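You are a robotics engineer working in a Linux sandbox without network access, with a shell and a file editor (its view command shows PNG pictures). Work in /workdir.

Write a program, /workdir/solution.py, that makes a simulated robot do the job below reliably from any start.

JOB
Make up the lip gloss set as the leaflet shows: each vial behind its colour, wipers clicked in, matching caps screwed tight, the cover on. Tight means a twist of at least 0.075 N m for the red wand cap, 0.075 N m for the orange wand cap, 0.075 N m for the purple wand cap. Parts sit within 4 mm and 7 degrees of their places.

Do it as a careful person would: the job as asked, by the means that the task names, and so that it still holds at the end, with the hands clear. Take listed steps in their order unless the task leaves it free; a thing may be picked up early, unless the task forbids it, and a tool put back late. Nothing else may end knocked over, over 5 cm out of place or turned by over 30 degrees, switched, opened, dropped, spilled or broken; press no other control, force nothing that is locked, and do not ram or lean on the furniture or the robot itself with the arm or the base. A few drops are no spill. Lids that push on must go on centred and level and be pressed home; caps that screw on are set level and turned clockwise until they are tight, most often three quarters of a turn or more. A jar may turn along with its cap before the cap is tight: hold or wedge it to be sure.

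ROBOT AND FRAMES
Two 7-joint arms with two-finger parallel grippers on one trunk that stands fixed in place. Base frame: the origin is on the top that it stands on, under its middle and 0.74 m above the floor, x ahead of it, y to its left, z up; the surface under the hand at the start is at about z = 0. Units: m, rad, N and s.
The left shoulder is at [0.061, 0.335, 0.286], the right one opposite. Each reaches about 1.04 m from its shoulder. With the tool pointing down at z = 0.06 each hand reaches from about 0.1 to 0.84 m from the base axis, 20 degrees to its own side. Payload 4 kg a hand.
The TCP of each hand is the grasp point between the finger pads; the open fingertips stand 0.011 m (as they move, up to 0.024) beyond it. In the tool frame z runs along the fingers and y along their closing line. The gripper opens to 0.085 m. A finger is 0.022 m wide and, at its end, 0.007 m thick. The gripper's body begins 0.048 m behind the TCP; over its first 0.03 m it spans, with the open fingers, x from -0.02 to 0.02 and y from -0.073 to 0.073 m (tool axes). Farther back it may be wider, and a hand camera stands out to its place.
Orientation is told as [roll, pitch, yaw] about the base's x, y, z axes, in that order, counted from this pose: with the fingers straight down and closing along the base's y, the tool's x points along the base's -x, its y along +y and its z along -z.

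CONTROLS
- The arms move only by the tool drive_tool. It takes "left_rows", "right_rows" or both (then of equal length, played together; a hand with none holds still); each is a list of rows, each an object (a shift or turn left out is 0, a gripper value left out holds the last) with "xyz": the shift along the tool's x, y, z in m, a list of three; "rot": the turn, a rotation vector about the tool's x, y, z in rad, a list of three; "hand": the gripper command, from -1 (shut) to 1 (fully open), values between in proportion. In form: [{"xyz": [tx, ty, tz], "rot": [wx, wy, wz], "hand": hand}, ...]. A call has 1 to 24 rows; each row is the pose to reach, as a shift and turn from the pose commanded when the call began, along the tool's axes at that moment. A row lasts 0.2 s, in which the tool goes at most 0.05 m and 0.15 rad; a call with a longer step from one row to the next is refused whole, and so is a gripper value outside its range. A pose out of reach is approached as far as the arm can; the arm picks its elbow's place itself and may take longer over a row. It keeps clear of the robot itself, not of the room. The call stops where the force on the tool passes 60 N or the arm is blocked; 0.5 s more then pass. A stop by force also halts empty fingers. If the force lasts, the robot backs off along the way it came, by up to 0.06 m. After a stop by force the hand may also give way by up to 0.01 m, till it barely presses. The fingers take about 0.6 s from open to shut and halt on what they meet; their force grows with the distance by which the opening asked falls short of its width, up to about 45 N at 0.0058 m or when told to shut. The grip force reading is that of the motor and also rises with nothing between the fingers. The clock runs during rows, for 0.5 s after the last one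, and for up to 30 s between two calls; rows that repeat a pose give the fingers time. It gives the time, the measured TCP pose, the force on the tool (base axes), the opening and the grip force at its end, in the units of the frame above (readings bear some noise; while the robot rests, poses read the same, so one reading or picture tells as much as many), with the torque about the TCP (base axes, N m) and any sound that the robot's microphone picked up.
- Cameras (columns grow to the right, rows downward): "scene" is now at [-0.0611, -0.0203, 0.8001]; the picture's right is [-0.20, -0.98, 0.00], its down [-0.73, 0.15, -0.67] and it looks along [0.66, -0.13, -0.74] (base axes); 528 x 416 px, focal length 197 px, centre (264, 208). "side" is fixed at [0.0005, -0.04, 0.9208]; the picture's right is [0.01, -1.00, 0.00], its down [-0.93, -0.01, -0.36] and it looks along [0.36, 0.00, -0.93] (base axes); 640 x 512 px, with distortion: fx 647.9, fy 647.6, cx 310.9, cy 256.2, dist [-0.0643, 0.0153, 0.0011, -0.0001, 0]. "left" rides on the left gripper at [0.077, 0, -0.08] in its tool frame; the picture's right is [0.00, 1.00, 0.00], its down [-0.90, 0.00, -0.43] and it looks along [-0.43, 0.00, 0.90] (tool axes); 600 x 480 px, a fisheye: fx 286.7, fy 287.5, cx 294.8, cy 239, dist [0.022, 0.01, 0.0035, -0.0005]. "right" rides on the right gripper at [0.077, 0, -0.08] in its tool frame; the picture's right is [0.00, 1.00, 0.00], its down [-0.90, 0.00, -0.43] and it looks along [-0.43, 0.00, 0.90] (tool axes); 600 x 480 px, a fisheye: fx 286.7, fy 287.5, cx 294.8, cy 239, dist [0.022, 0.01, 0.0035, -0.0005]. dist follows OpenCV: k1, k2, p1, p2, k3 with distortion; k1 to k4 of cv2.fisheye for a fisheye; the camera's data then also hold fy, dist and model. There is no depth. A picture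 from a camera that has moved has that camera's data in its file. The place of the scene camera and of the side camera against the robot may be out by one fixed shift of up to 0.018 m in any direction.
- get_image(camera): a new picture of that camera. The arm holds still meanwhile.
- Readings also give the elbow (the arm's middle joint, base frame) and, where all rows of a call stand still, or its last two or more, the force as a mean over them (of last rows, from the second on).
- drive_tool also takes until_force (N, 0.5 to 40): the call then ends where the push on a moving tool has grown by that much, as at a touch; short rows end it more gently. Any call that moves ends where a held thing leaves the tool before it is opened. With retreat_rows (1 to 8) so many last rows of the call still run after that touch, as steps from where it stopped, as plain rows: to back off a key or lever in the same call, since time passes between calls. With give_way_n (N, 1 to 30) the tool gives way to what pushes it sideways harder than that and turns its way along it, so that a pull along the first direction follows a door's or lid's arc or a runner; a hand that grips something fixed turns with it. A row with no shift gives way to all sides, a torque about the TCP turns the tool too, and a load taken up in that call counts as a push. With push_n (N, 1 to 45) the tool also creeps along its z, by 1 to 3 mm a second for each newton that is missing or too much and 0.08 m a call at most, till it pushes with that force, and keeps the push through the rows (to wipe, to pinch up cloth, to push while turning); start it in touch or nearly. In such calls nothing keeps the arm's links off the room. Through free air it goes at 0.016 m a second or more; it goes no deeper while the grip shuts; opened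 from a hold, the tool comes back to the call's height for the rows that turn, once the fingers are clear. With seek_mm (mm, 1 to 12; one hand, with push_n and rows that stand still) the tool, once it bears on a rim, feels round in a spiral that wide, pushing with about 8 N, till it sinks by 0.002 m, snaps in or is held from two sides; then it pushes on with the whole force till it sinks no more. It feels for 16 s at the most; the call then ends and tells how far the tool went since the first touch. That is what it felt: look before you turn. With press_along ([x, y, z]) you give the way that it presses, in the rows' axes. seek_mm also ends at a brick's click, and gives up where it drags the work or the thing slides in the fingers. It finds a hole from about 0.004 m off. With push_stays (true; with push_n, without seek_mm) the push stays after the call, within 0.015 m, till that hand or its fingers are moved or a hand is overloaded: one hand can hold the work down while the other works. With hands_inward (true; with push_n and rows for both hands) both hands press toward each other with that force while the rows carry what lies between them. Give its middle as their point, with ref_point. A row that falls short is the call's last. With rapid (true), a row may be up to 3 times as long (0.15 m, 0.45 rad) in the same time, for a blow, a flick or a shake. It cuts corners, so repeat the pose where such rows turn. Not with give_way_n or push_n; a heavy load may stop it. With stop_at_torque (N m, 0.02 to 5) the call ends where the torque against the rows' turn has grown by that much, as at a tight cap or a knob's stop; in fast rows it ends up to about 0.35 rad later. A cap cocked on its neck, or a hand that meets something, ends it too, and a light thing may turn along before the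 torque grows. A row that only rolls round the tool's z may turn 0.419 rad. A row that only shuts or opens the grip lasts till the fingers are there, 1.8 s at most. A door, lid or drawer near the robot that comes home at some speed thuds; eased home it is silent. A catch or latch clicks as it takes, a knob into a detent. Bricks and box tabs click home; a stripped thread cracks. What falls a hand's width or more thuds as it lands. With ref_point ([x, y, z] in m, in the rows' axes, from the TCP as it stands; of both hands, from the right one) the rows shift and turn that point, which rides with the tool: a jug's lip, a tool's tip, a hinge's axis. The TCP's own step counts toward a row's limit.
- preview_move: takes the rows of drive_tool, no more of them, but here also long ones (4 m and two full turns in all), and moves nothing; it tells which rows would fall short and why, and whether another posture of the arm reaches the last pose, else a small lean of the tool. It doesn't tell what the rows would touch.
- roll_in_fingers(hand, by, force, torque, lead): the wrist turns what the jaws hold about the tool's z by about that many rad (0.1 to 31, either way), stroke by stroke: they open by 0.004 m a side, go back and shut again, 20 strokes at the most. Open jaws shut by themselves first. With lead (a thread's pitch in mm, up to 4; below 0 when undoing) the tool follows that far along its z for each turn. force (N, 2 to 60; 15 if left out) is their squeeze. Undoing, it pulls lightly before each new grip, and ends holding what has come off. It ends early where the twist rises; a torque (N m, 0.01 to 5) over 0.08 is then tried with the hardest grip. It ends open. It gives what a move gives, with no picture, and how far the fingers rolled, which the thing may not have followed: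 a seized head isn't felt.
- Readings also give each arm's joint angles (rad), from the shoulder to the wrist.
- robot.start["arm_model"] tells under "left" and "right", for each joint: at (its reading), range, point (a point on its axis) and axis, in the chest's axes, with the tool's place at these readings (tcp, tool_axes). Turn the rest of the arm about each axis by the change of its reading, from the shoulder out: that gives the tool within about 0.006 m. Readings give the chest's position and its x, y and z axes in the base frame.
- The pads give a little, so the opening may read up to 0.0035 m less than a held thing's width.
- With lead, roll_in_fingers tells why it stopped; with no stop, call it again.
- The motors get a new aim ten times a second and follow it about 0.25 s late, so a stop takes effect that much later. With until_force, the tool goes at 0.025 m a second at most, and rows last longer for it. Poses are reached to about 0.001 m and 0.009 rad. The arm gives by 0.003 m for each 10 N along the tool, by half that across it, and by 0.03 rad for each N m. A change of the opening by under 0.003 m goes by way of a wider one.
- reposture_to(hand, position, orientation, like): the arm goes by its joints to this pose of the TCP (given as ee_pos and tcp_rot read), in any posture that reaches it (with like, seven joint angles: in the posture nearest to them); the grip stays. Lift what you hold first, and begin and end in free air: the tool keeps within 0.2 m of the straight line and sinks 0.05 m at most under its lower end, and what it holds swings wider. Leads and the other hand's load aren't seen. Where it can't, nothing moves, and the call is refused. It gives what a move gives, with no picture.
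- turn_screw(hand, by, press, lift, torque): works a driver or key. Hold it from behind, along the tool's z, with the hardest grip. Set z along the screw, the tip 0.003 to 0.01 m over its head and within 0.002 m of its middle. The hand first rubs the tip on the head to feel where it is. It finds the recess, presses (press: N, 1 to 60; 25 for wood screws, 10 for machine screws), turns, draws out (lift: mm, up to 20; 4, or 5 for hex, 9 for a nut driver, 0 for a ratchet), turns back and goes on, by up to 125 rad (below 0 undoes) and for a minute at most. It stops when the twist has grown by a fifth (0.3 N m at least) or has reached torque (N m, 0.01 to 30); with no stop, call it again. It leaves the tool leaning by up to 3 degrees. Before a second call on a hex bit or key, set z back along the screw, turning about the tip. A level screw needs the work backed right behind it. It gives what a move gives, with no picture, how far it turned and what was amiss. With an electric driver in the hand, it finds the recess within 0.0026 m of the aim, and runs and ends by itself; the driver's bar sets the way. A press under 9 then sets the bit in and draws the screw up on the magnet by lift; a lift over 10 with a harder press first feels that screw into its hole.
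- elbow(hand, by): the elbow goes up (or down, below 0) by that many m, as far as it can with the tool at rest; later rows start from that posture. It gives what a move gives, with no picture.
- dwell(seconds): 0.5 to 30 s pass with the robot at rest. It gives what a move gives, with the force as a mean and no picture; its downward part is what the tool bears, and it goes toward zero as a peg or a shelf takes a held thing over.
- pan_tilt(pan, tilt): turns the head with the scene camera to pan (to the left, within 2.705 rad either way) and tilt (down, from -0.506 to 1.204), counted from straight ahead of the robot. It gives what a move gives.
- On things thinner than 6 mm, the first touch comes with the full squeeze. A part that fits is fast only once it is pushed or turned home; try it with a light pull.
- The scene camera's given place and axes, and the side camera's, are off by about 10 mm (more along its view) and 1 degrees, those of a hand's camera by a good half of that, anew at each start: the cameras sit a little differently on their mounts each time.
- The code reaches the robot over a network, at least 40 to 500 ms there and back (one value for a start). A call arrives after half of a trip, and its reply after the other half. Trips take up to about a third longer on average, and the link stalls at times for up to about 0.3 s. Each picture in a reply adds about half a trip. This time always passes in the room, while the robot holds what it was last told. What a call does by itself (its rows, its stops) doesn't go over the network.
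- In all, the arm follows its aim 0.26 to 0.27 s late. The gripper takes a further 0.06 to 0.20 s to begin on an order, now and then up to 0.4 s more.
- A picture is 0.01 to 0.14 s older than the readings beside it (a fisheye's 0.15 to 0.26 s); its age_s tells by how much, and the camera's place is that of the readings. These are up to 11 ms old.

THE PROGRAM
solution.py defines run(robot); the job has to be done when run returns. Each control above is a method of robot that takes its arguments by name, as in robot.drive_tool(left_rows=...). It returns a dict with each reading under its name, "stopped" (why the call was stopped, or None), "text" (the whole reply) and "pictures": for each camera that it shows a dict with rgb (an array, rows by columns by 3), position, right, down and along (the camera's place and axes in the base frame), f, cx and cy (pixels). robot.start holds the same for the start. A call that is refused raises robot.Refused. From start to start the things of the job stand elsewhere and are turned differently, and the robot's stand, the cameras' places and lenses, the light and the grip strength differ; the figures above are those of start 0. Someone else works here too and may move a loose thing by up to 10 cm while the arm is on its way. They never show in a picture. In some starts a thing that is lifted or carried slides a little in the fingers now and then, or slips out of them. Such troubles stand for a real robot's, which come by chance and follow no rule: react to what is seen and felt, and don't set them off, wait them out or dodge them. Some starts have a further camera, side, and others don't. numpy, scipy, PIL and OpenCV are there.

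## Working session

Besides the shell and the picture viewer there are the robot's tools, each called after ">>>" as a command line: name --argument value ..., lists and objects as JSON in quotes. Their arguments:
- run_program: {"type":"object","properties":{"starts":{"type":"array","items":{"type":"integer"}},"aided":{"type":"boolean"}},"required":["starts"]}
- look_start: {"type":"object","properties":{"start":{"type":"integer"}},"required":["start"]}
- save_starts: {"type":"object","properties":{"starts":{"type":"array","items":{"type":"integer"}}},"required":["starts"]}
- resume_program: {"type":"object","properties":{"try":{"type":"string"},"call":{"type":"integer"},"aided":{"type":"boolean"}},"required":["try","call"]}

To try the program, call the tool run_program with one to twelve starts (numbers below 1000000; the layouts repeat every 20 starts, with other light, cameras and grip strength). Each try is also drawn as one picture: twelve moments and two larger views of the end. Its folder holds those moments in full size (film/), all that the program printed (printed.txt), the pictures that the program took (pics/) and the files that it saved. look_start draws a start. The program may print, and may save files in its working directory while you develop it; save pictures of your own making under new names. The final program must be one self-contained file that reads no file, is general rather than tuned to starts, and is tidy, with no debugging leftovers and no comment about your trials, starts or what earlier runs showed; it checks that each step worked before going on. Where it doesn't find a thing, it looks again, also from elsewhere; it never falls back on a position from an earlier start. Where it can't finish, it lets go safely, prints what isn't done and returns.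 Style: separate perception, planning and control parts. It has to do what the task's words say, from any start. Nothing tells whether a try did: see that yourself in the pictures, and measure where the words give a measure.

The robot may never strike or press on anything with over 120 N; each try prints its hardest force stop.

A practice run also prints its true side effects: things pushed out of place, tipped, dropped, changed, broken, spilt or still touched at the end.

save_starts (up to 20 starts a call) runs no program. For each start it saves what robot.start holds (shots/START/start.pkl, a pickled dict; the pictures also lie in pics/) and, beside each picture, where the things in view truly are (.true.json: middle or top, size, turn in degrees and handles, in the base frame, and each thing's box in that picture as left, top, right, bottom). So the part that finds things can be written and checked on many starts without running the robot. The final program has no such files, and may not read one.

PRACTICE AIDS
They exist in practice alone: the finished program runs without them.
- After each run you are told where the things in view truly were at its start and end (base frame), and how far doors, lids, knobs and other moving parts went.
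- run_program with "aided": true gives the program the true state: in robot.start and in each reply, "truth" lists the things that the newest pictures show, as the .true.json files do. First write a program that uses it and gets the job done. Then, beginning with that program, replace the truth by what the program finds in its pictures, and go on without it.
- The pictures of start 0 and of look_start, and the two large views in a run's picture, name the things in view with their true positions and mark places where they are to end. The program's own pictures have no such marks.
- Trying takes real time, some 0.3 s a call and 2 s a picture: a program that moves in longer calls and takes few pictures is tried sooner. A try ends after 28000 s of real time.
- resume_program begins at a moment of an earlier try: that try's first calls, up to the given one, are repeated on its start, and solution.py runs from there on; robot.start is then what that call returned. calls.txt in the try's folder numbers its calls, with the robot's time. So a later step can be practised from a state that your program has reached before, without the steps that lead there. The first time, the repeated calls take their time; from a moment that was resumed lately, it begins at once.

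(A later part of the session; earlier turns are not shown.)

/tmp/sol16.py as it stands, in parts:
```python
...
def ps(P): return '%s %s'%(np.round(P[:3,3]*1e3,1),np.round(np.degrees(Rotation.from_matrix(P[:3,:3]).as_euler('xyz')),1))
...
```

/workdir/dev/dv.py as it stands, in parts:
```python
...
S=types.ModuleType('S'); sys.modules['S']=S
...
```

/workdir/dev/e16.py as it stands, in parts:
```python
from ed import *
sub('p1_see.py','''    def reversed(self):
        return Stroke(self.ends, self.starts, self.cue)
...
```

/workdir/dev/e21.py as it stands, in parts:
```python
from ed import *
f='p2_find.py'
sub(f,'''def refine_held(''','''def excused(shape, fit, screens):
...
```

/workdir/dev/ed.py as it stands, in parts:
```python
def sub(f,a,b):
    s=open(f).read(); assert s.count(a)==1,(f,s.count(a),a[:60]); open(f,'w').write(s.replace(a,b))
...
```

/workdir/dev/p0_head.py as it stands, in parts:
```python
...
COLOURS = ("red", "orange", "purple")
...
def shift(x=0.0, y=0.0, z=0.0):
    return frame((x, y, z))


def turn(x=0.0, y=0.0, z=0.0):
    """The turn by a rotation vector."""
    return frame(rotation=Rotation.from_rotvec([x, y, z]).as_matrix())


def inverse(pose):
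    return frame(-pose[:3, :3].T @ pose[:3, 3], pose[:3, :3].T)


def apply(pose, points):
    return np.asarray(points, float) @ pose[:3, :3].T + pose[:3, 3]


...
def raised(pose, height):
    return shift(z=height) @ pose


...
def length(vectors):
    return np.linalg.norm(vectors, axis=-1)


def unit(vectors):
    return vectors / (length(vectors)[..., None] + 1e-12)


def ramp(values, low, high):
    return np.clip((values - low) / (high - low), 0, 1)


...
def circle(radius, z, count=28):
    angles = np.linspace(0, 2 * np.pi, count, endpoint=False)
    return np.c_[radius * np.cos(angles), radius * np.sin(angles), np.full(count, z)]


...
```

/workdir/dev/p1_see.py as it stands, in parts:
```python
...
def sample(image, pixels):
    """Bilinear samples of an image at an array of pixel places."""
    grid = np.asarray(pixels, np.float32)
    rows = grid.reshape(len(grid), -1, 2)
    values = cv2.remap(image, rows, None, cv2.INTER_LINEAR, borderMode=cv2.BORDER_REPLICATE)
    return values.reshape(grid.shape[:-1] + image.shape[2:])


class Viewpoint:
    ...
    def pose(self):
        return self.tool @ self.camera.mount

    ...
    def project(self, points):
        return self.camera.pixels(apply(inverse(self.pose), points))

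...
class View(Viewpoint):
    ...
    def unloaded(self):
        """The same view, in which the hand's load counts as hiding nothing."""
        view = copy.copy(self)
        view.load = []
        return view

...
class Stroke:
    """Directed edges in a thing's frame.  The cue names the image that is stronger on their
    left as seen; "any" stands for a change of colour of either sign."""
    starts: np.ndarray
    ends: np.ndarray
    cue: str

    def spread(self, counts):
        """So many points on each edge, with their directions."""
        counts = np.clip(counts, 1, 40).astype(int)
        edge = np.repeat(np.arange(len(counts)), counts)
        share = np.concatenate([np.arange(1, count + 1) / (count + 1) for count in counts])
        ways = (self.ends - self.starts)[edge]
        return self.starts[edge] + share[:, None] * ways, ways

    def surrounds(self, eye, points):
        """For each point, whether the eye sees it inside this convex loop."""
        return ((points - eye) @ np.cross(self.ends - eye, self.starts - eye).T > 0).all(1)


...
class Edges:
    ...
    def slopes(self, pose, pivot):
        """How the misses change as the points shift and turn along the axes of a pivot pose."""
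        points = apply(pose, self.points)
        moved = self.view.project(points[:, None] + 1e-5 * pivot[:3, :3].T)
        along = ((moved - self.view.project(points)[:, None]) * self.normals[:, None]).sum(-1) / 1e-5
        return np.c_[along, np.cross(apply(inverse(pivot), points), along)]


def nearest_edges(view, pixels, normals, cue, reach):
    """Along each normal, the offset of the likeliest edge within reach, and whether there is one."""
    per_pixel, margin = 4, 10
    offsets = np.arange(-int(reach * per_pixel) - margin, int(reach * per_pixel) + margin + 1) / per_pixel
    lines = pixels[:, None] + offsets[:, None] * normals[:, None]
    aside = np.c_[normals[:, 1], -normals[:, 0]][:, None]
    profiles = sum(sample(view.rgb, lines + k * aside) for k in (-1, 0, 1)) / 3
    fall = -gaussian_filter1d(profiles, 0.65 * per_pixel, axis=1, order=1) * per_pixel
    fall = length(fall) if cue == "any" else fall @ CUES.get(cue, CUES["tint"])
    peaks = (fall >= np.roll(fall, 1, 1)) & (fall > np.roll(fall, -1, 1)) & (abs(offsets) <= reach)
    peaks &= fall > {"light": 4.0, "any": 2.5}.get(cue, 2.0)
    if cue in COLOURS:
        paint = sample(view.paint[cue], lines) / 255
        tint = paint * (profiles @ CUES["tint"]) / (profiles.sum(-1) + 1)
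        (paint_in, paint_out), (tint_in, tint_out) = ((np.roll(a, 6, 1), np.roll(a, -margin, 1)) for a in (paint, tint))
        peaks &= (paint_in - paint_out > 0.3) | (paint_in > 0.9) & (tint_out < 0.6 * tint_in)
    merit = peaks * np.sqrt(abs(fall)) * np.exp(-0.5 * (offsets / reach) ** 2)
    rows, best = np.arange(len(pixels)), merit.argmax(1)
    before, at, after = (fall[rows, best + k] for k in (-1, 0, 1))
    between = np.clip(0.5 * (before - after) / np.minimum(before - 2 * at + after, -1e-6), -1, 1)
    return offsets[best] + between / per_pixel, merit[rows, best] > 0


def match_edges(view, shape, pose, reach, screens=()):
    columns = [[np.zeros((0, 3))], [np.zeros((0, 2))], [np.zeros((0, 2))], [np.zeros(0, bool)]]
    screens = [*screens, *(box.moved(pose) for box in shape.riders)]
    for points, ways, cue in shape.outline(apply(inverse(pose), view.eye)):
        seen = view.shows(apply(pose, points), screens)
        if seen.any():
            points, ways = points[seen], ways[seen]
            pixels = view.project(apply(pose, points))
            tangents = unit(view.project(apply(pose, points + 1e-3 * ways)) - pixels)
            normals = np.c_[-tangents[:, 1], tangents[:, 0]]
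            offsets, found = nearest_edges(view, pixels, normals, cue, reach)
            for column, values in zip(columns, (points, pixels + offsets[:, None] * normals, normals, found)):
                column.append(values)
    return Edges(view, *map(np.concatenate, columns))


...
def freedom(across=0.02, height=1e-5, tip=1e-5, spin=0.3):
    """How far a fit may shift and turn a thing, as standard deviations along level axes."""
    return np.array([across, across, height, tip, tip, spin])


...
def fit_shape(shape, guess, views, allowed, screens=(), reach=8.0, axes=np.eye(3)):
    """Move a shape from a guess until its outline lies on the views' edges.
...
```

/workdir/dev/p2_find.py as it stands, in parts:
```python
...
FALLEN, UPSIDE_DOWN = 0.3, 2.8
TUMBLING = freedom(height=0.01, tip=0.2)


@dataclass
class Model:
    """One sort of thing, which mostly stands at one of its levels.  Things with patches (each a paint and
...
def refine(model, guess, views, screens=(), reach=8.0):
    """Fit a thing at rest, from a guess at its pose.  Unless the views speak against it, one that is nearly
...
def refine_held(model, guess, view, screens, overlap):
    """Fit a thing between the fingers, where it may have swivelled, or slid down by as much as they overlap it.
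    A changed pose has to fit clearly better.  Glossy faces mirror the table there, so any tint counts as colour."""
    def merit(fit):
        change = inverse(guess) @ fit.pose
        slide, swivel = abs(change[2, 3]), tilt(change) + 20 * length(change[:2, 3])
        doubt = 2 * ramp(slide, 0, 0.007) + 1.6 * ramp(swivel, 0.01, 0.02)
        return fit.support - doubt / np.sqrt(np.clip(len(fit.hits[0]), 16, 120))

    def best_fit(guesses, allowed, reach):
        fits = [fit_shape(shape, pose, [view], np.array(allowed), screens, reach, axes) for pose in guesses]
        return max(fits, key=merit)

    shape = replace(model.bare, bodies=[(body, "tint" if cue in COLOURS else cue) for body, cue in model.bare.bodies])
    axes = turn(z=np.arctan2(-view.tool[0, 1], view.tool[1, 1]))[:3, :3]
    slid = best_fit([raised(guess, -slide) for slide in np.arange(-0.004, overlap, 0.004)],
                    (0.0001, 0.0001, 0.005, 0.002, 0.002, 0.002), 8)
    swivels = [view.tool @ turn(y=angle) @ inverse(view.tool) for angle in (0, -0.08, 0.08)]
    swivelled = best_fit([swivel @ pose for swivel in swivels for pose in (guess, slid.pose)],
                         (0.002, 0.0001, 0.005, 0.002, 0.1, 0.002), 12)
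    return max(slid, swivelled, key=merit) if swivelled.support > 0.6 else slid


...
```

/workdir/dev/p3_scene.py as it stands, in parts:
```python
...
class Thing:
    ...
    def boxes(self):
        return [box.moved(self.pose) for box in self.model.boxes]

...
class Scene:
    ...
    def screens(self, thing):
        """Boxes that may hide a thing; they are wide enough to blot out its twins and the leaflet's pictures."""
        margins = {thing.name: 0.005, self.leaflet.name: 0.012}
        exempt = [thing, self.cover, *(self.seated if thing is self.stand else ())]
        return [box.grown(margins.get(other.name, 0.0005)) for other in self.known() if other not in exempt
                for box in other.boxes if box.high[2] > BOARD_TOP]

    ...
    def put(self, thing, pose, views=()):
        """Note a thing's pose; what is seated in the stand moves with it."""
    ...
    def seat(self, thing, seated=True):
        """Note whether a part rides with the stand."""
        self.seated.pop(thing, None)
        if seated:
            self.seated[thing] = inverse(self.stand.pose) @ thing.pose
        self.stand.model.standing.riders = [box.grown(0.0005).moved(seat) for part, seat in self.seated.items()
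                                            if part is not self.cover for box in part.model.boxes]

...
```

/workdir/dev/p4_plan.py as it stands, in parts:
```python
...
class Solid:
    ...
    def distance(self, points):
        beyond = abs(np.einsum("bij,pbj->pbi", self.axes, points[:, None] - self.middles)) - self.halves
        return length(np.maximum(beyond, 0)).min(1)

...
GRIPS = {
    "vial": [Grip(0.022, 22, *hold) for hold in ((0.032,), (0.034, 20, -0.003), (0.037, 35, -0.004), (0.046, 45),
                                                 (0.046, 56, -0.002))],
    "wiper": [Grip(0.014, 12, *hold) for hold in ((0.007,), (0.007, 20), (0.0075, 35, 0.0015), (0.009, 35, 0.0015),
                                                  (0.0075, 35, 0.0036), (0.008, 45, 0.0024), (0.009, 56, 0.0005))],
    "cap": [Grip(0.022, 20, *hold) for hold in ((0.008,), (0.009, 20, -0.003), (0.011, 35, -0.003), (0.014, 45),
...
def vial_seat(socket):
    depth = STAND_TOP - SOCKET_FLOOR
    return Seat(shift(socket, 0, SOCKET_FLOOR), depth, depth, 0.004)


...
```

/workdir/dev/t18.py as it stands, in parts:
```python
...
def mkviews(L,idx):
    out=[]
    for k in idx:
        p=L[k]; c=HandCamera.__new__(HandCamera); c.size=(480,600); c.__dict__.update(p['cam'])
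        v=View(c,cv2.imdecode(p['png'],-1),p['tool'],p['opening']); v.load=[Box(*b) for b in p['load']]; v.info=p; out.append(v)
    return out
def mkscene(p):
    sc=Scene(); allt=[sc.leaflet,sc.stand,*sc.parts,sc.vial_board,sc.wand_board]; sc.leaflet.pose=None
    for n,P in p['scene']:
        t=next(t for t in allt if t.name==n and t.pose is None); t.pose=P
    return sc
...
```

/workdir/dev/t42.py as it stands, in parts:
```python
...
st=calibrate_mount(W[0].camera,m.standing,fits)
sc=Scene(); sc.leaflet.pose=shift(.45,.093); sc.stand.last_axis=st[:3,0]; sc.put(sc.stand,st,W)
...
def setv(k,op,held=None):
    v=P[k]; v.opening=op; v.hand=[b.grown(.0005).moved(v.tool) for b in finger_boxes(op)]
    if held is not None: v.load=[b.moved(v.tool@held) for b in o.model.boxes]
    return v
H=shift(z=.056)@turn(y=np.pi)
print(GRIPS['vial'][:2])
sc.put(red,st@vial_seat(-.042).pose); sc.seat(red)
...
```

View /workdir/view/a.png

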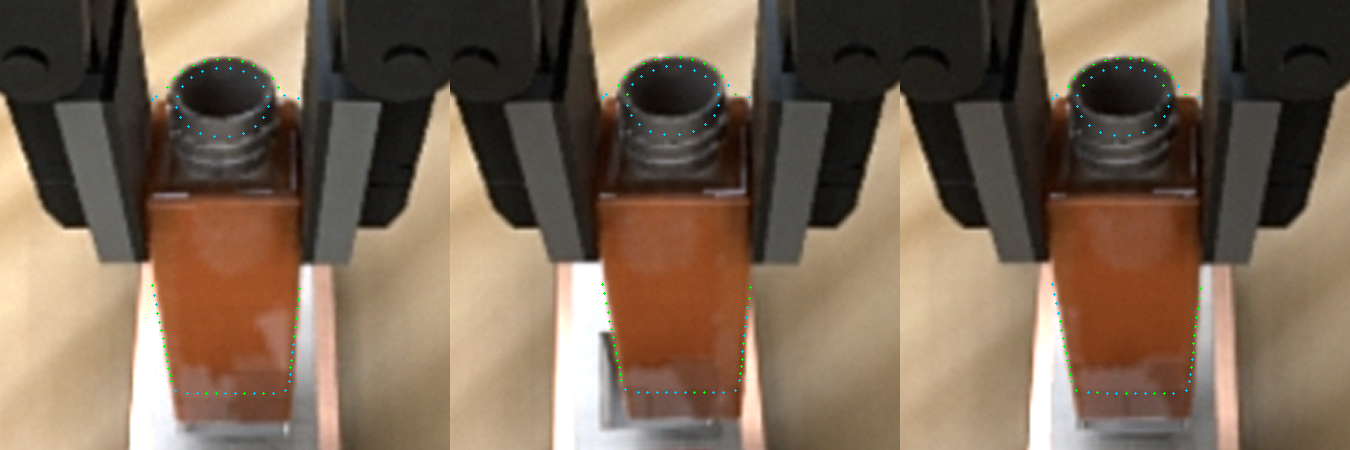

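```bash
cd /workdir/dev && cat ed.py && cat > e23.py <<'EOF'
from ed import sub
sub('p2_find.py','''    slid = best_fit([raised(guess, -slide) for slide in np.arange(-0.004, overlap, 0.004)],
                    (0.0001, 0.0001, 0.005, 0.002, 0.002, 0.002), 8)
    swivels = [view.tool @ turn(y=angle) @ inverse(view.tool) for angle in (0, -0.08, 0.08)]
    swivelled = best_fit([swivel @ pose for swivel in swivels for pose in (guess, slid.pose)],
''','''    slides = [raised(guess, -slide) for slide in np.arange(-0.004, overlap, 0.004)]
    slid = best_fit(slides, (0.0001, 0.0001, 0.005, 0.002, 0.002, 0.002), 8)
    swivels = [view.tool @ turn(y=angle) @ inverse(view.tool) for angle in (0, -0.08, 0.08)]
    swivelled = best_fit([swivel @ pose for swivel in swivels for pose in slides],
''')
EOF
python3 e23.py; cat > t45.py <<'EOF'
exec(open('t42.py').read().split("print(GRIPS")[0])
sc.put(red,st@vial_seat(-.042).pose); sc.seat(red)
model=o.model; ims=[]
for k in (115,122,131):
    v=setv(k,.022); g=v.tool@H; t=time.time()
    f=refine_held(model,g,v,sc.screens(o),.028); print(k,ps(inverse(g)@f.pose),f.support,time.time()-t)
EOF
python3 t45.py; (time python3 t44.py) > /tmp/o44.txt 2>&1 &
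```

```text
def sub(f,a,b):
    s=open(f).read(); assert s.count(a)==1,(f,s.count(a),a[:60]); open(f,'w').write(s.replace(a,b))
def span(f,a,z,b):
    s=open(f).read(); assert s.count(a)==1,(f,s.count(a),a); i=s.index(a); j=s.index(z,i+1) if z else len(s); open(f,'w').write(s[:i]+b+s[j:])
115 [-0.01 -0.05  0.36] [-0.  0.  0.] 0.48 1.0172123908996582
122 [ 0.   -0.04  1.16] [ 0. -0.  0.] 0.62 0.642878532409668
131 [ 0.02 -0.06 -0.31] [-0. -0.  0.] 0.54 0.6375808715820312
```

```bash
cd /workdir/dev && pkill -f t44.py; cat > t46.py <<'EOF'
exec(open('t42.py').read().split("print(GRIPS")[0])
import inspect
sc.put(red,st@vial_seat(-.042).pose); sc.seat(red)
model=o.model; ims=[]
src=open('p1_see.py').read(); i=src.index('def nearest_edges'); j=src.index('def match_edges')
shape = replace(model.bare, bodies=[(body, "tint" if cue in COLOURS else cue) for body, cue in model.bare.bodies])
for ta,tt in ((2.5,2),(5,2),(5,4),(7,4)):
  exec(src[i:j].replace('"any": 2.5}.get(cue, 2.0)','"any": %f}.get(cue, %f)'%(ta,tt)),S.__dict__)
  for k in (115,122,131):
    v=setv(k,.022); g=v.tool@H; axes = turn(z=np.arctan2(-v.tool[0, 1], v.tool[1, 1]))[:3, :3]
    f=refine_held(model,g,v,sc.screens(o),.028)
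    fs=[fit_shape(shape,v.tool@turn(y=a)@inverse(v.tool)@raised(g,-s),[v],np.array((0.002, 0.0001, 0.005, 0.002, 0.1, 0.002)),sc.screens(o),12,axes) for s in np.arange(-.004,.028,.004) for a in (0,-.08,.08)]
    b=max(fs,key=lambda f:f.support)
    print(ta,tt,k,ps(inverse(g)@f.pose),'%.2f'%f.support,'| best',ps(inverse(g)@b.pose),'%.2f'%b.support)
EOF
python3 t46.py
```

```text
2.5 2 115 [-0.01 -0.05  0.36] [-0.  0.  0.] 0.48 | best [ -5.65  -0.1  -16.58] [-0.   9.4  0. ] 0.91
2.5 2 122 [ 0.   -0.04  1.16] [ 0. -0.  0.] 0.62 | best [ -5.01  -0.14 -15.8 ] [-0.   8.1 -0. ] 0.79
2.5 2 131 [ 0.02 -0.06 -0.31] [-0. -0.  0.] 0.54 | best [ -4.77  -0.16 -16.54] [-0.   8.7 -0. ] 0.88
5 2 115 [-0.01 -0.05  0.34] [-0.  0.  0.] 0.48 | best [ -5.65  -0.1  -16.58] [-0.   9.4  0. ] 0.91
5 2 122 [ 0.   -0.04  0.16] [-0. -0.  0.] 0.48 | best [ -5.01  -0.14 -15.8 ] [-0.   8.1 -0. ] 0.79
5 2 131 [ -4.77  -0.16 -16.54] [-0.   8.7 -0. ] 0.88 | best [ -4.77  -0.16 -16.54] [-0.   8.7 -0. ] 0.88
5 4 115 [ -5.22  -0.08 -18.13] [-0.  10.7  0. ] 0.89 | best [ -5.22  -0.08 -18.13] [-0.  10.7  0. ] 0.89
5 4 122 [-0.   -0.04  1.2 ] [ 0. -0.  0.] 0.44 | best [ -4.81  -0.13 -16.48] [-0.   8.7 -0. ] 0.73
5 4 131 [ -4.87  -0.15 -16.18] [-0.   8.4 -0. ] 0.83 | best [ -4.87  -0.15 -16.18] [-0.   8.4 -0. ] 0.83
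7 4 115 [ -5.22  -0.08 -18.13] [-0.  10.7  0. ] 0.89 | best [ -5.22  -0.08 -18.13] [-0.  10.7  0. ] 0.89
7 4 122 [ 0.01 -0.04  0.39] [ 0. -0.  0.] 0.40 | best [ -4.81  -0.13 -16.48] [-0.   8.7 -0. ] 0.73
7 4 131 [ -4.87  -0.15 -16.18] [-0.   8.4 -0. ] 0.83 | best [ -4.87  -0.15 -16.18] [-0.   8.4 -0. ] 0.83
```

```bash
cd /workdir/dev && cat > e24.py <<'EOF'
from ed import sub
sub('p2_find.py','doubt = 2 * ramp(slide, 0, 0.007) + 1.6 * ramp(swivel, 0.01, 0.02)','doubt = np.hypot(2 * ramp(slide, 0, 0.007), 1.6 * ramp(swivel, 0.01, 0.02))')
sub('p2_find.py','''    A changed pose has to fit clearly better.  Glossy faces mirror the table there, so any tint counts as colour."""''','''    A changed pose has to fit clearly better."""''')
sub('p2_find.py','''bodies=[(body, "tint" if cue in COLOURS else cue) for body, cue in model.bare.bodies])''','''bodies=[(body, HELD_CUES.get(cue, cue)) for body, cue in model.bare.bodies])''')
sub('p2_find.py','''TUMBLING = freedom(height=0.01, tip=0.2)
''','''TUMBLING = freedom(height=0.01, tip=0.2)

# A held thing mirrors the table, so any tint counts as its colour; and it is seen against the wood's grain.
HELD_CUES = {**dict.fromkeys(COLOURS, "tint"), "any": "bold"}
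''')
sub('p1_see.py','''    fall = length(fall) if cue == "any" else''','''    fall = length(fall) if cue in ("any", "bold") else''')
sub('p1_see.py','''{"light": 4.0, "any": 2.5}''','''{"light": 4.0, "any": 2.5, "bold": 5.0}''')
sub('p1_see.py','''left as seen; "any" stands for a change of colour of either sign."""''','''left as seen; "any" stands for a change of colour of either sign, and "bold" for a strong one."""''')
EOF
python3 e24.py; python3 t45.py; (time python3 t44.py) > /tmp/o44.txt 2>&1 &
cd /workdir/dev && cat > t47.py <<'EOF'
# does a jogged stand pose ever fit better than the tracked one?  and is a jogged belief corrected?
from t18 import *
import random
random.seed(1)
R=[]
for d in sorted(glob.glob('/workdir/runs/02[4-9]_*')+glob.glob('/workdir/runs/031_*')):
    if not os.path.exists(d+'/log.pkl'): continue
    L=pickle.load(open(d+'/log.pkl','rb')); cases=[]
    for line in open(d+'/trace.txt'):
        m=re.match(r'  LOC (.*?) \[(\d+, \d+)\] True',line)
        if m: cases.append(eval(m[2]))
    cases=sorted(set(cases))+[(i,) for i,p in enumerate(L) if p['who'].endswith(('hover>look','reach_onto>look'))]
    random.shuffle(cases); n=0
    for idx in cases:
        if idx[-1]+1>=len(L) or n>=7: continue
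        sc=mkscene(L[idx[-1]+1]); st=sc.stand
        if st.pose is None: continue
        V=mkviews(L,idx)
        if length((V[0].tool[:3,3]-st.middle)[:2])>.12: continue
        old=mkscene(L[idx[0]])
        for p in sc.parts:
            if p.pose is not None and st.boxes[0].distance(np.r_[p.pose[:2,3],.01])<0 and not (len(idx)==1 and L[idx[0]]['held'] and p.name==L[idx[0]]['held'][0]): sc.seat(p)
        if L[idx[0]]['held'] and L[idx[0]]['held'][0]=='cover': V=[V[0].unloaded()]
        n+=1
        f0=refine(st.model,st.pose,V,sc.screens(st))
        fs=[refine(st.model,st.pose@shift(*o),V,sc.screens(st)) for o in circle(.008,0,4)]
        far=[f for f in fs if length(f.pose[:3,3]-st.pose[:3,3])>.003]
        b=max([f.support for f in far],default=0)
        R.append((len(idx),f0.support-b))
        if f0.support-b<.08: print(d[-10:],idx,L[idx[0]]['who'],'%.2f/%d rival %.2f'%(f0.support,len(np.concatenate(f0.hits)),b),ps(inverse(st.pose)@f0.pose),flush=True)
R=np.array(R)
for k in (1,2): print(k,(R[:,0]==k).sum(),np.percentile(R[R[:,0]==k,1],(0,5,25,50)))
EOF
time python3 t47.py; cat /tmp/o44.txt | awk '/<<</ || !/tilt 0/'
```

```text
115 [ -5.65  -0.1  -16.58] [-0.   9.4  0. ] 0.90625 0.9511911869049072
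122 [ 0.   -0.04  0.16] [-0. -0.  0.] 0.48 0.924262523651123
131 [ -4.77  -0.16 -16.54] [-0.   8.7 -0. ] 0.875 0.9705758094787598
24_start40 (87,) fit_cap>insert>hover>look 0.74/180 rival 0.67 [ 0.68  0.05 -0.  ] [-0. -0. -0.]
24_start40 (37,) fit_vial>insert>hover>look 0.79/218 rival 0.71 [-0.16  0.16 -0.  ] [-0.  -0.   0.2]
24_start40 (49, 50) fit_wiper>inspect>look_at>look 0.65/382 rival 0.58 [-0. -0. -0.] [0. 0. 0.]
24_start41 (31,) fit_vial>insert>hover>look 0.57/187 rival 0.62 [-0.04 -0.72 -0.  ] [ 0.  -0.  -0.1]
24_start41 (73,) fit_cap>insert>hover>look 0.56/159 rival 0.52 [ 0.02 -0.02 -0.  ] [-0. -0. -0.]
24_start41 (37,) fit_vial>insert>hover>look 0.73/199 rival 0.66 [ 3.19 -0.52 -0.  ] [ 0.  -0.  -0.6]
24_start41 (50,) fit_wiper>insert>hover>look 0.67/189 rival 0.62 [-0.54  0.24  0.  ] [-0.  -0.  -0.6]
24_start43 (58,) fit_wiper>insert>hover>look 0.80/184 rival 0.79 [-0.08 -0.18 -0.  ] [-0.  -0.  -0.1]
24_start45 (25,) fit_vial>insert>hover>look 0.70/114 rival 0.75 [ 0.4   0.67 -0.  ] [ 0.  -0.  -0.1]
24_start45 (79,) fit_cap>insert>hover>look 0.74/168 rival 0.68 [ 0.2  -0.25 -0.  ] [0.  0.  0.2]
24_start45 (64, 65) fit_wiper>inspect>look_at>look 0.75/377 rival 0.68 [ 0. -0. -0.] [-0. -0. -0.]
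24_start45 (31,) fit_vial>insert>hover>look 0.63/177 rival 0.72 [ 0.42  0.36 -0.  ] [ 0.  -0.   0.2]
24_start46 (57,) fit_wiper>insert>hover>look 0.77/154 rival 0.75 [-0.05 -0.08 -0.  ] [ 0.   0.  -0.4]
24_start46 (82,) fit_cap>insert>hover>look 0.72/155 rival 0.81 [-0.06  0.25 -0.  ] [-0.   0.   0.2]
24_start46 (38, 39) fit_vial>inspect>look_at>look 0.64/382 rival 0.56 [ 0.08  0.   -0.  ] [-0.  0. -0.]
24_start46 (83, 84) fit_cap>inspect>look_at>look 0.72/322 rival 0.67 [ 0.  0. -0.] [0. 0. 0.]
24_start47 (44, 45) fit_wiper>inspect>look_at>look 0.79/338 rival 0.74 [-0.   -0.01 -0.  ] [0. 0. 0.]
24_start47 (64,) fit_cap>insert>hover>look 0.83/174 rival 0.80 [ 0.44 -0.23 -0.  ] [-0.   0.   0.2]
24_start47 (83, 84) fit_cap>inspect>look_at>look 0.70/301 rival 0.63 [-0.01  0.02 -0.  ] [-0.  0.  0.]
24_start48 (84, 85) fit_cap>inspect>look_at>look 0.74/332 rival 0.73 [-0.  0. -0.] [-0. -0. -0.]
24_start48 (77,) fit_cap>reach_onto>look 0.81/190 rival 0.73 [-0.52 -0.25 -0.  ] [0.  0.  0.1]
25_start49 (73,) fit_cap>insert>hover>look 0.59/194 rival 0.54 [-0.28  0.15 -0.  ] [-0.  -0.   0.1]
25_start50 (39,) fit_vial>insert>hover>look 0.94/105 rival 0.90 [-0.26  0.33  0.  ] [ 0. -0. -0.]
25_start50 (79, 80) fit_cap>inspect>look_at>look 0.67/346 rival 0.67 [ 0.    0.01 -0.  ] [0. 0. 0.]
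25_start50 (60, 61) fit_wiper>inspect>look_at>look 0.76/381 rival 0.70 [-0.01  0.01 -0.  ] [ 0. -0.  0.]
25_start51 (74, 75) fit_cap>inspect>look_at>look 0.83/335 rival 0.77 [-0. -0. -0.] [0. 0. 0.]
25_start52 (86, 87) fit_cap>inspect>look_at>look 0.73/315 rival 0.69 [-0. -0. -0.] [ 0. -0.  0.]
25_start53 (83,) fit_cap>insert>hover>look 0.80/157 rival 0.74 [-0.13  0.   -0.  ] [-0.  -0.  -0.4]
25_start53 (67,) fit_wiper>insert>hover>look 0.87/149 rival 0.80 [ 0.39 -0.09 -0.  ] [ 0.   0.  -0.1]
25_start53 (96, 97) fit_cap>inspect>look_at>look 0.70/338 rival 0.62 [-0.  0. -0.] [-0. -0. -0.]
25_start55 (91,) fit_cover>insert>hover>look 0.63/176 rival 0.61 [-0.22  0.5  -0.  ] [ 0.   0.  -0.3]
25_start55 (85,) fit_cap>reach_onto>look 0.70/152 rival 0.66 [ 0.99  0.19 -0.  ] [-0.  -0.   0.3]
25_start55 (37,) fit_vial>insert>hover>look 0.67/123 rival 0.72 [ 0.5  -0.79 -0.  ] [ 0.  -0.  -0.3]
25_start56 (83, 84) fit_cap>inspect>look_at>look 0.60/319 rival 0.54 [ 0.    0.02 -0.  ] [0. 0. 0.]
25_start56 (67,) fit_cap>reach_onto>look 0.71/132 rival 0.65 [ 0.    0.12 -0.  ] [-0. -0.  0.]
25_start56 (73,) fit_cap>insert>hover>look 0.55/186 rival 0.51 [-0.19 -0.1  -0.  ] [-0.   0.  -0.2]
25_start57 (82,) fit_cap>insert>hover>look 0.74/140 rival 0.68 [-0.06  0.12 -0.  ] [ 0.  -0.   0.1]
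25_start57 (37,) fit_vial>insert>hover>look 0.75/228 rival 0.73 [ 0.04 -0.06 -0.  ] [-0.  -0.  -0.1]
25_start57 (65, 66) fit_cap>inspect>look_at>look 0.76/387 rival 0.73 [ 0.  0. -0.] [-0.  0. -0.]
_start1082 (55, 56) fit_wiper>inspect>look_at>look 0.82/305 rival 0.75 [ 0.74 -0.17 -0.  ] [-0.   0.  -0.2]
_start1082 (92, 93) fit_cap>inspect>look_at>look 0.69/321 rival 0.67 [ 0.34  0.01 -0.  ] [-0.  0. -0.]
_start2303 (58,) fit_wiper>insert>hover>look 0.63/136 rival 0.60 [ 0.53 -0.04 -0.  ] [-0. -0. -0.]
_start2303 (59, 60) fit_wiper>inspect>look_at>look 0.68/391 rival 0.65 [ 0.01 -0.   -0.  ] [-0. -0.  0.]
_start2303 (100,) fit_cap>insert>hover>look 0.78/168 rival 0.74 [ 0.39  0.   -0.  ] [ 0.  -0.   0.3]
_start2303 (113,) fit_cover>insert>hover>look 0.84/177 rival 0.76 [ 0.98  0.44 -0.  ] [ 0.  -0.  -0.2]
start51744 (52,) fit_vial>insert>hover>look 0.70/200 rival 0.73 [ 1.66  1.52 -0.  ] [-0.  -0.  -0.1]
26_start58 (76, 77) fit_cap>inspect>look_at>look 0.68/326 rival 0.64 [-0.01 -0.01 -0.  ] [-0.  0. -0.]
26_start58 (70, 71) fit_cap>inspect>look_at>look 0.78/347 rival 0.72 [-0.01  0.01 -0.  ] [-0. -0.  0.]
26_start59 (88, 89) fit_cap>inspect>look_at>look 0.88/297 rival 0.82 [-0.  0. -0.] [ 0. -0.  0.]
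26_start59 (75,) fit_cap>insert>hover>look 0.82/197 rival 0.82 [ 0.23 -0.41 -0.  ] [ 0. -0. -0.]
26_start59 (67, 68) fit_cap>inspect>look_at>look 0.74/348 rival 0.72 [ 0.   -0.02 -0.  ] [ 0. -0. -0.]
26_start59 (62,) fit_wiper>reach_onto>look 0.75/164 rival 0.67 [-0.62  0.72 -0.  ] [-0.  -0.  -0.9]
26_start64 (52,) fit_vial>insert>hover>look 0.63/207 rival 0.63 [ 0.42  0.22 -0.  ] [-0.  -0.  -0.3]
26_start74 (52,) fit_wiper>insert>hover>look 0.70/165 rival 0.70 [ 0.2   0.37 -0.  ] [-0.  -0.   0.2]
26_start74 (39,) fit_vial>insert>hover>look 0.65/217 rival 0.64 [ 0.09  0.29 -0.  ] [-0.  0. -0.]
tart777714 (88,) fit_cap>insert>hover>look 0.75/178 rival 0.69 [ 0.34 -0.22 -0.  ] [ 0.  -0.  -0.3]
29_start60 (43,) fit_wiper>insert>hover>look 0.72/120 rival 0.67 [ 0.15  1.13 -0.  ] [-0.  -0.  -0.1]
29_start60 (38, 39) fit_vial>inspect>look_at>look 0.82/371 rival 0.74 [ 0.02 -0.   -0.  ] [-0.  0.  0.]
29_start61 (37,) fit_vial>insert>hover>look 0.63/230 rival 0.59 [ 0.05  0.31 -0.  ] [-0.  -0.   0.5]
29_start63 (105, 106) fit_cap>inspect>look_at>look 0.82/310 rival 0.77 [ 0.02  0.   -0.  ] [-0. -0.  0.]
29_start63 (63,) fit_wiper>insert>hover>look 0.77/216 rival 0.78 [-0.47 -0.15 -0.  ] [ 0.   0.  -0.4]
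29_start63 (107,) fit_cap>reach_onto>look 0.91/147 rival 0.83 [ 0.54  0.42 -0.  ] [ 0. -0. -0.]
29_start66 (77, 78) fit_cap>inspect>look_at>look 0.75/325 rival 0.72 [ 0.   -0.01 -0.  ] [0. 0. 0.]
29_start67 (51, 52) fit_wiper>inspect>look_at>look 0.76/347 rival 0.74 [ 0. -0. -0.] [ 0.  0. -0.]
29_start67 (38, 39) fit_vial>inspect>look_at>look 0.64/396 rival 0.63 [-0.    0.24 -0.  ] [ 0.  -0.  -0.3]
29_start68 (68, 69) fit_cap>inspect>look_at>look 0.57/358 rival 0.56 [ 0.   -0.01 -0.  ] [-0.  0. -0.]
29_start68 (51, 52) fit_wiper>inspect>look_at>look 0.73/373 rival 0.67 [-0. -0. -0.] [-0. -0.  0.]
29_start68 (31,) fit_vial>insert>hover>look 0.69/159 rival 0.71 [ 0.4  -0.71 -0.  ] [-0.  -0.  -0.4]
29_start68 (58, 59) fit_wiper>inspect>look_at>look 0.74/342 rival 0.66 [-0.    0.02 -0.  ] [-0. -0.  0.]
31_start71 (50,) fit_wiper>insert>hover>look 0.82/173 rival 0.76 [-0.27 -0.47 -0.  ] [-0.  -0.  -0.6]
31_start71 (46,) fit_wiper>reach_onto>look 0.77/137 rival 0.72 [-0.01 -0.17 -0.  ] [-0.  -0.  -0.9]
31_start71 (60,) fit_wiper>reach_onto>look 0.75/224 rival 0.72 [ 0.13 -0.37 -0.  ] [-0.  -0.  -0.4]
31_start75 (51, 52) fit_wiper>inspect>look_at>look 0.76/368 rival 0.69 [-0. -0. -0.] [-0. -0.  0.]
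31_start75 (86, 87) fit_cap>inspect>look_at>look 0.64/312 rival 0.65 [ 0.01 -0.01 -0.  ] [ 0.  0. -0.]
31_start75 (91,) fit_cover>insert>hover>look 0.62/179 rival 0.55 [ 0.54  0.19 -0.  ] [-0.   0.  -0.8]
31_start75 (46,) fit_wiper>reach_onto>look 0.67/174 rival 0.73 [-2.08  0.64 -0.  ] [ 0.   0.  -0.3]
1 126 [-0.09 -0.03  0.06  0.11]
2 112 [-0.01  0.02  0.08  0.11]
023_start11:37 purple vial sup 0.97 fit -18.4 felt -16.2 tilt 1.5 
023_start9:112 cover sup 0.40 fit 2.3 felt -8.3 tilt 0.0   <<<
024_start47:37 purple vial sup 0.95 fit -4.1 felt -0.2 tilt 1.8   <<<
real	1m56.523s
user	1m54.139s
sys	0m0.823s
```

```bash
cd /workdir/dev && python3 - <<'EOF'
s=open('t47.py').read()
s=s.replace("R=[]\n","""R=[]
def firm(f):
    w=unit(np.concatenate([e.slopes(f.pose,f.pose)[:,:2] for e in f.edges]))**2
    return ((np.concatenate(f.hits)@w+1)/(w.sum(0)+2))
def sc_(f): return firm(f).mean()
""",1)
s=s.replace("b=max([f.support for f in far],default=0)","b=max([sc_(f) for f in far],default=0); bf=max(far,key=sc_,default=f0)").replace("R.append((len(idx),f0.support-b))","R.append((len(idx),sc_(f0)-b,firm(f0).min(),max([firm(f).min() for f in far],default=0)))").replace("if f0.support-b<.08","if sc_(f0)-b<.06").replace("ps(inverse(st.pose)@f0.pose),","firm(f0),firm(bf),ps(inverse(st.pose)@bf.pose),")
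s=s.replace("np.percentile(R[R[:,0]==k,1],(0,5,25,50)))","np.percentile(R[R[:,0]==k,1:],(0,5,25,50,75,95,100),axis=0).T)")
open('t47.py','w').write(s)
EOF
time python3 t47.py; cat /tmp/o44.txt | awk '/<<</ || !/tilt 0/'
```

```text
24_start40 (62,) fit_wiper>insert>hover>look 0.74/220 rival 0.69 [0.79 0.71] [0.79 0.6 ] [-0.06 -4.6   0.  ] [ 0. -0. -0.]
24_start41 (31,) fit_vial>insert>hover>look 0.57/187 rival 0.62 [0.67 0.51] [0.64 0.6 ] [ 0.09  4.38 -0.  ] [ 0. -0. -0.]
24_start41 (50,) fit_wiper>insert>hover>look 0.67/189 rival 0.58 [0.53 0.74] [0.45 0.71] [-8.92  0.14 -0.  ] [-0.  -0.  -0.4]
24_start43 (58,) fit_wiper>insert>hover>look 0.80/184 rival 0.79 [0.9  0.75] [0.82 0.76] [ 3.8 -0.2 -0. ] [-0.  -0.  -0.2]
24_start45 (25,) fit_vial>insert>hover>look 0.70/114 rival 0.77 [0.93 0.55] [0.89 0.64] [ 0.43 -3.72 -0.  ] [-0.  -0.   0.4]
24_start45 (31,) fit_vial>insert>hover>look 0.63/177 rival 0.73 [0.75 0.56] [0.78 0.68] [ 0.38 -4.21 -0.  ] [-0.  -0.  -0.1]
24_start46 (57,) fit_wiper>insert>hover>look 0.77/154 rival 0.70 [0.67 0.81] [0.55 0.86] [-5.35 -0.06  0.  ] [ 0.   0.  -0.3]
24_start46 (82,) fit_cap>insert>hover>look 0.72/155 rival 0.82 [0.93 0.64] [0.85 0.78] [-0.01 -5.38 -0.  ] [0.  0.  0.3]
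24_start47 (64,) fit_cap>insert>hover>look 0.83/174 rival 0.74 [0.68 0.89] [0.58 0.9 ] [ 3.75 -0.24 -0.  ] [-0.   0.   0.2]
24_start48 (84, 85) fit_cap>inspect>look_at>look 0.74/332 rival 0.70 [0.69 0.76] [0.64 0.75] [ 4.67 -0.02 -0.  ] [-0.  0. -0.]
25_start50 (79, 80) fit_cap>inspect>look_at>look 0.67/346 rival 0.64 [0.59 0.7 ] [0.59 0.7 ] [-4.43 -0.02 -0.  ] [-0. -0.  0.]
25_start55 (91,) fit_cover>insert>hover>look 0.63/176 rival 0.65 [0.71 0.6 ] [0.72 0.57] [-8.19  0.49 -0.  ] [ 0.   0.  -0.4]
25_start55 (37,) fit_vial>insert>hover>look 0.67/123 rival 0.72 [0.8  0.58] [0.78 0.66] [ 0.45  3.73 -0.  ] [-0.   0.   0.4]
25_start57 (37,) fit_vial>insert>hover>look 0.75/228 rival 0.70 [0.7  0.77] [0.64 0.75] [-6.25 -0.05 -0.  ] [-0.  -0.  -0.1]
_start1082 (92, 93) fit_cap>inspect>look_at>look 0.69/321 rival 0.63 [0.5  0.76] [0.53 0.73] [-4.52 -0.02 -0.  ] [-0. -0.  0.]
_start2303 (59, 60) fit_wiper>inspect>look_at>look 0.68/391 rival 0.63 [0.68 0.67] [0.55 0.7 ] [-3.8  -0.04 -0.  ] [-0.   0.   0.1]
_start2303 (100,) fit_cap>insert>hover>look 0.78/168 rival 0.69 [0.62 0.82] [0.59 0.79] [ 5.23 -0.01 -0.  ] [0.  0.  0.3]
start51744 (52,) fit_vial>insert>hover>look 0.70/200 rival 0.75 [0.6  0.73] [0.78 0.71] [ 4.98  1.53 -0.  ] [-0.   0.  -0.2]
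26_start58 (76, 77) fit_cap>inspect>look_at>look 0.68/326 rival 0.59 [0.52 0.75] [0.46 0.71] [-3.07 -0.07 -0.  ] [-0.  0. -0.]
26_start59 (75,) fit_cap>insert>hover>look 0.82/197 rival 0.79 [0.72 0.84] [0.74 0.83] [ 8.29 -0.42 -0.  ] [ 0.   0.  -0.1]
26_start59 (67, 68) fit_cap>inspect>look_at>look 0.74/348 rival 0.70 [0.65 0.77] [0.68 0.72] [ 9.47  0.08 -0.  ] [-0.  -0.   0.1]
26_start64 (52,) fit_vial>insert>hover>look 0.63/207 rival 0.60 [0.53 0.66] [0.56 0.65] [ 6.3   0.15 -0.  ] [-0.  -0.  -0.2]
26_start74 (52,) fit_wiper>insert>hover>look 0.70/165 rival 0.67 [0.72 0.69] [0.63 0.71] [-4.44  0.36 -0.  ] [-0.   0.   0.3]
26_start74 (39,) fit_vial>insert>hover>look 0.65/217 rival 0.58 [0.51 0.7 ] [0.45 0.72] [ 7.71  0.32 -0.  ] [-0.  0. -0.]
29_start61 (37,) fit_vial>insert>hover>look 0.63/230 rival 0.63 [0.8  0.55] [0.74 0.52] [ 0.05 -4.76 -0.  ] [-0.  -0.   0.2]
29_start63 (105, 106) fit_cap>inspect>look_at>look 0.82/310 rival 0.73 [0.72 0.85] [0.66 0.8 ] [ 5.84  0.   -0.  ] [-0.  -0.   0.1]
29_start63 (63,) fit_wiper>insert>hover>look 0.77/216 rival 0.75 [0.75 0.77] [0.69 0.81] [ 3.5  -0.13 -0.  ] [ 0.  -0.  -0.3]
29_start66 (77, 78) fit_cap>inspect>look_at>look 0.75/325 rival 0.66 [0.6  0.81] [0.53 0.8 ] [ 3.76 -0.02 -0.  ] [0. 0. 0.]
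29_start67 (51, 52) fit_wiper>inspect>look_at>look 0.76/347 rival 0.68 [0.62 0.8 ] [0.54 0.81] [-3.53  0.    0.  ] [0. 0. 0.]
29_start67 (38, 39) fit_vial>inspect>look_at>look 0.64/396 rival 0.58 [0.54 0.67] [0.48 0.68] [-8.37  0.42 -0.  ] [ 0.  -0.  -0.4]
29_start68 (68, 69) fit_cap>inspect>look_at>look 0.57/358 rival 0.61 [0.75 0.53] [0.7  0.52] [-0.03 -5.23 -0.  ] [-0.   0.  -0.2]
29_start68 (31,) fit_vial>insert>hover>look 0.69/159 rival 0.74 [0.93 0.59] [0.8  0.67] [ 0.47  4.24 -0.  ] [ 0.  -0.  -0.1]
31_start71 (46,) fit_wiper>reach_onto>look 0.77/137 rival 0.76 [0.94 0.66] [0.92 0.6 ] [-0.04  4.54 -0.  ] [ 0.  -0.   0.1]
31_start71 (60,) fit_wiper>reach_onto>look 0.75/224 rival 0.76 [0.92 0.67] [0.85 0.67] [ 0.21  4.73 -0.  ] [ 0.  -0.  -0.1]
31_start75 (86, 87) fit_cap>inspect>look_at>look 0.64/312 rival 0.64 [0.7  0.62] [0.71 0.57] [ 0.06  5.48 -0.  ] [-0.   0.  -0.5]
31_start75 (46,) fit_wiper>reach_onto>look 0.67/174 rival 0.67 [0.37 0.79] [0.57 0.78] [ 3.41  0.6  -0.  ] [ 0.   0.  -0.3]
1 126 [[-0.1  -0.02  0.08  0.16  0.2   0.31  0.89]
 [ 0.37  0.54  0.66  0.75  0.83  0.9   0.96]
 [ 0.    0.38  0.49  0.56  0.61  0.69  0.78]]
2 112 [[0.   0.03 0.1  0.16 0.22 0.3  0.33]
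 [0.5  0.58 0.67 0.73 0.77 0.84 0.86]
 [0.28 0.32 0.42 0.47 0.53 0.61 0.68]]
023_start11:37 purple vial sup 0.97 fit -18.4 felt -16.2 tilt 1.5 
023_start9:112 cover sup 0.40 fit 2.3 felt -8.3 tilt 0.0   <<<
024_start47:37 purple vial sup 0.95 fit -4.1 felt -0.2 tilt 1.8   <<<
025_start49:31 orange vial sup 0.88 fit -5.2 felt -1.9 tilt 0.7   <<<
025_start53:92 purple cap sup 0.91 fit 0.2 felt 3.2 tilt 0.1   <<<
025_start56:37 purple vial sup 0.92 fit -3.0 felt 0.6 tilt 2.5   <<<
real	2m9.840s
user	2m7.530s
sys	0m0.637s
```

```bash
cd /workdir/dev && pkill -f t44.py; python3 - <<'EOF'
from ed import sub
sub('p2_find.py','doubt = np.hypot(2 * ramp(slide, 0, 0.007), 1.6 * ramp(swivel, 0.01, 0.02))','doubt = min(2 * ramp(slide, 0, 0.007) + 1.6 * ramp(swivel, 0.01, 0.02), 2.7)')
s=open('t47.py').read()
s=s.replace("def sc_(f): return firm(f).mean()","""def sc_(f):
    out=[]
    for e in f.edges:
        if len(e.pixels):
            u=e.view.project(apply(f.pose,e.points))
            a,b=(sample(e.view.rgb,u+k*e.normals) for k in (-1.5,1.5))
            out.append(ramp(length(a-b),10,50))
    return np.concatenate(out).mean()""").replace("if sc_(f0)-b<.06","if sc_(f0)-b<.03").replace("%(f0.support,len","%(sc_(f0),len")
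open('t47.py','w').write(s)
EOF
(time python3 t44.py) > /tmp/o44.txt 2>&1 &
cd /workdir/dev; time python3 t47.py
```

```text
25_start55 (37,) fit_vial>insert>hover>look 0.82/123 rival 0.85 [0.8  0.58] [0.83 0.53] [-12.29  -0.94  -0.  ] [0. 0. 0.]
26_start74 (52,) fit_wiper>insert>hover>look 0.76/165 rival 0.74 [0.72 0.69] [0.44 0.78] [ 7.87  0.2  -0.  ] [-0.  -0.  -0.2]
26_start74 (39,) fit_vial>insert>hover>look 0.83/217 rival 0.81 [0.51 0.7 ] [0.25 0.69] [-11.35   0.28  -0.  ] [-0.  -0.  -0.1]
1 126 [[-0.03  0.04  0.08  0.12  0.17  0.25  0.94]
 [ 0.37  0.54  0.66  0.75  0.83  0.9   0.96]
 [ 0.    0.38  0.49  0.56  0.61  0.69  0.78]]
2 112 [[0.05 0.09 0.11 0.14 0.19 0.27 0.36]
 [0.5  0.58 0.67 0.73 0.77 0.84 0.86]
 [0.28 0.32 0.42 0.47 0.53 0.61 0.68]]
real	2m5.305s
user	2m3.593s
sys	0m0.618s
```

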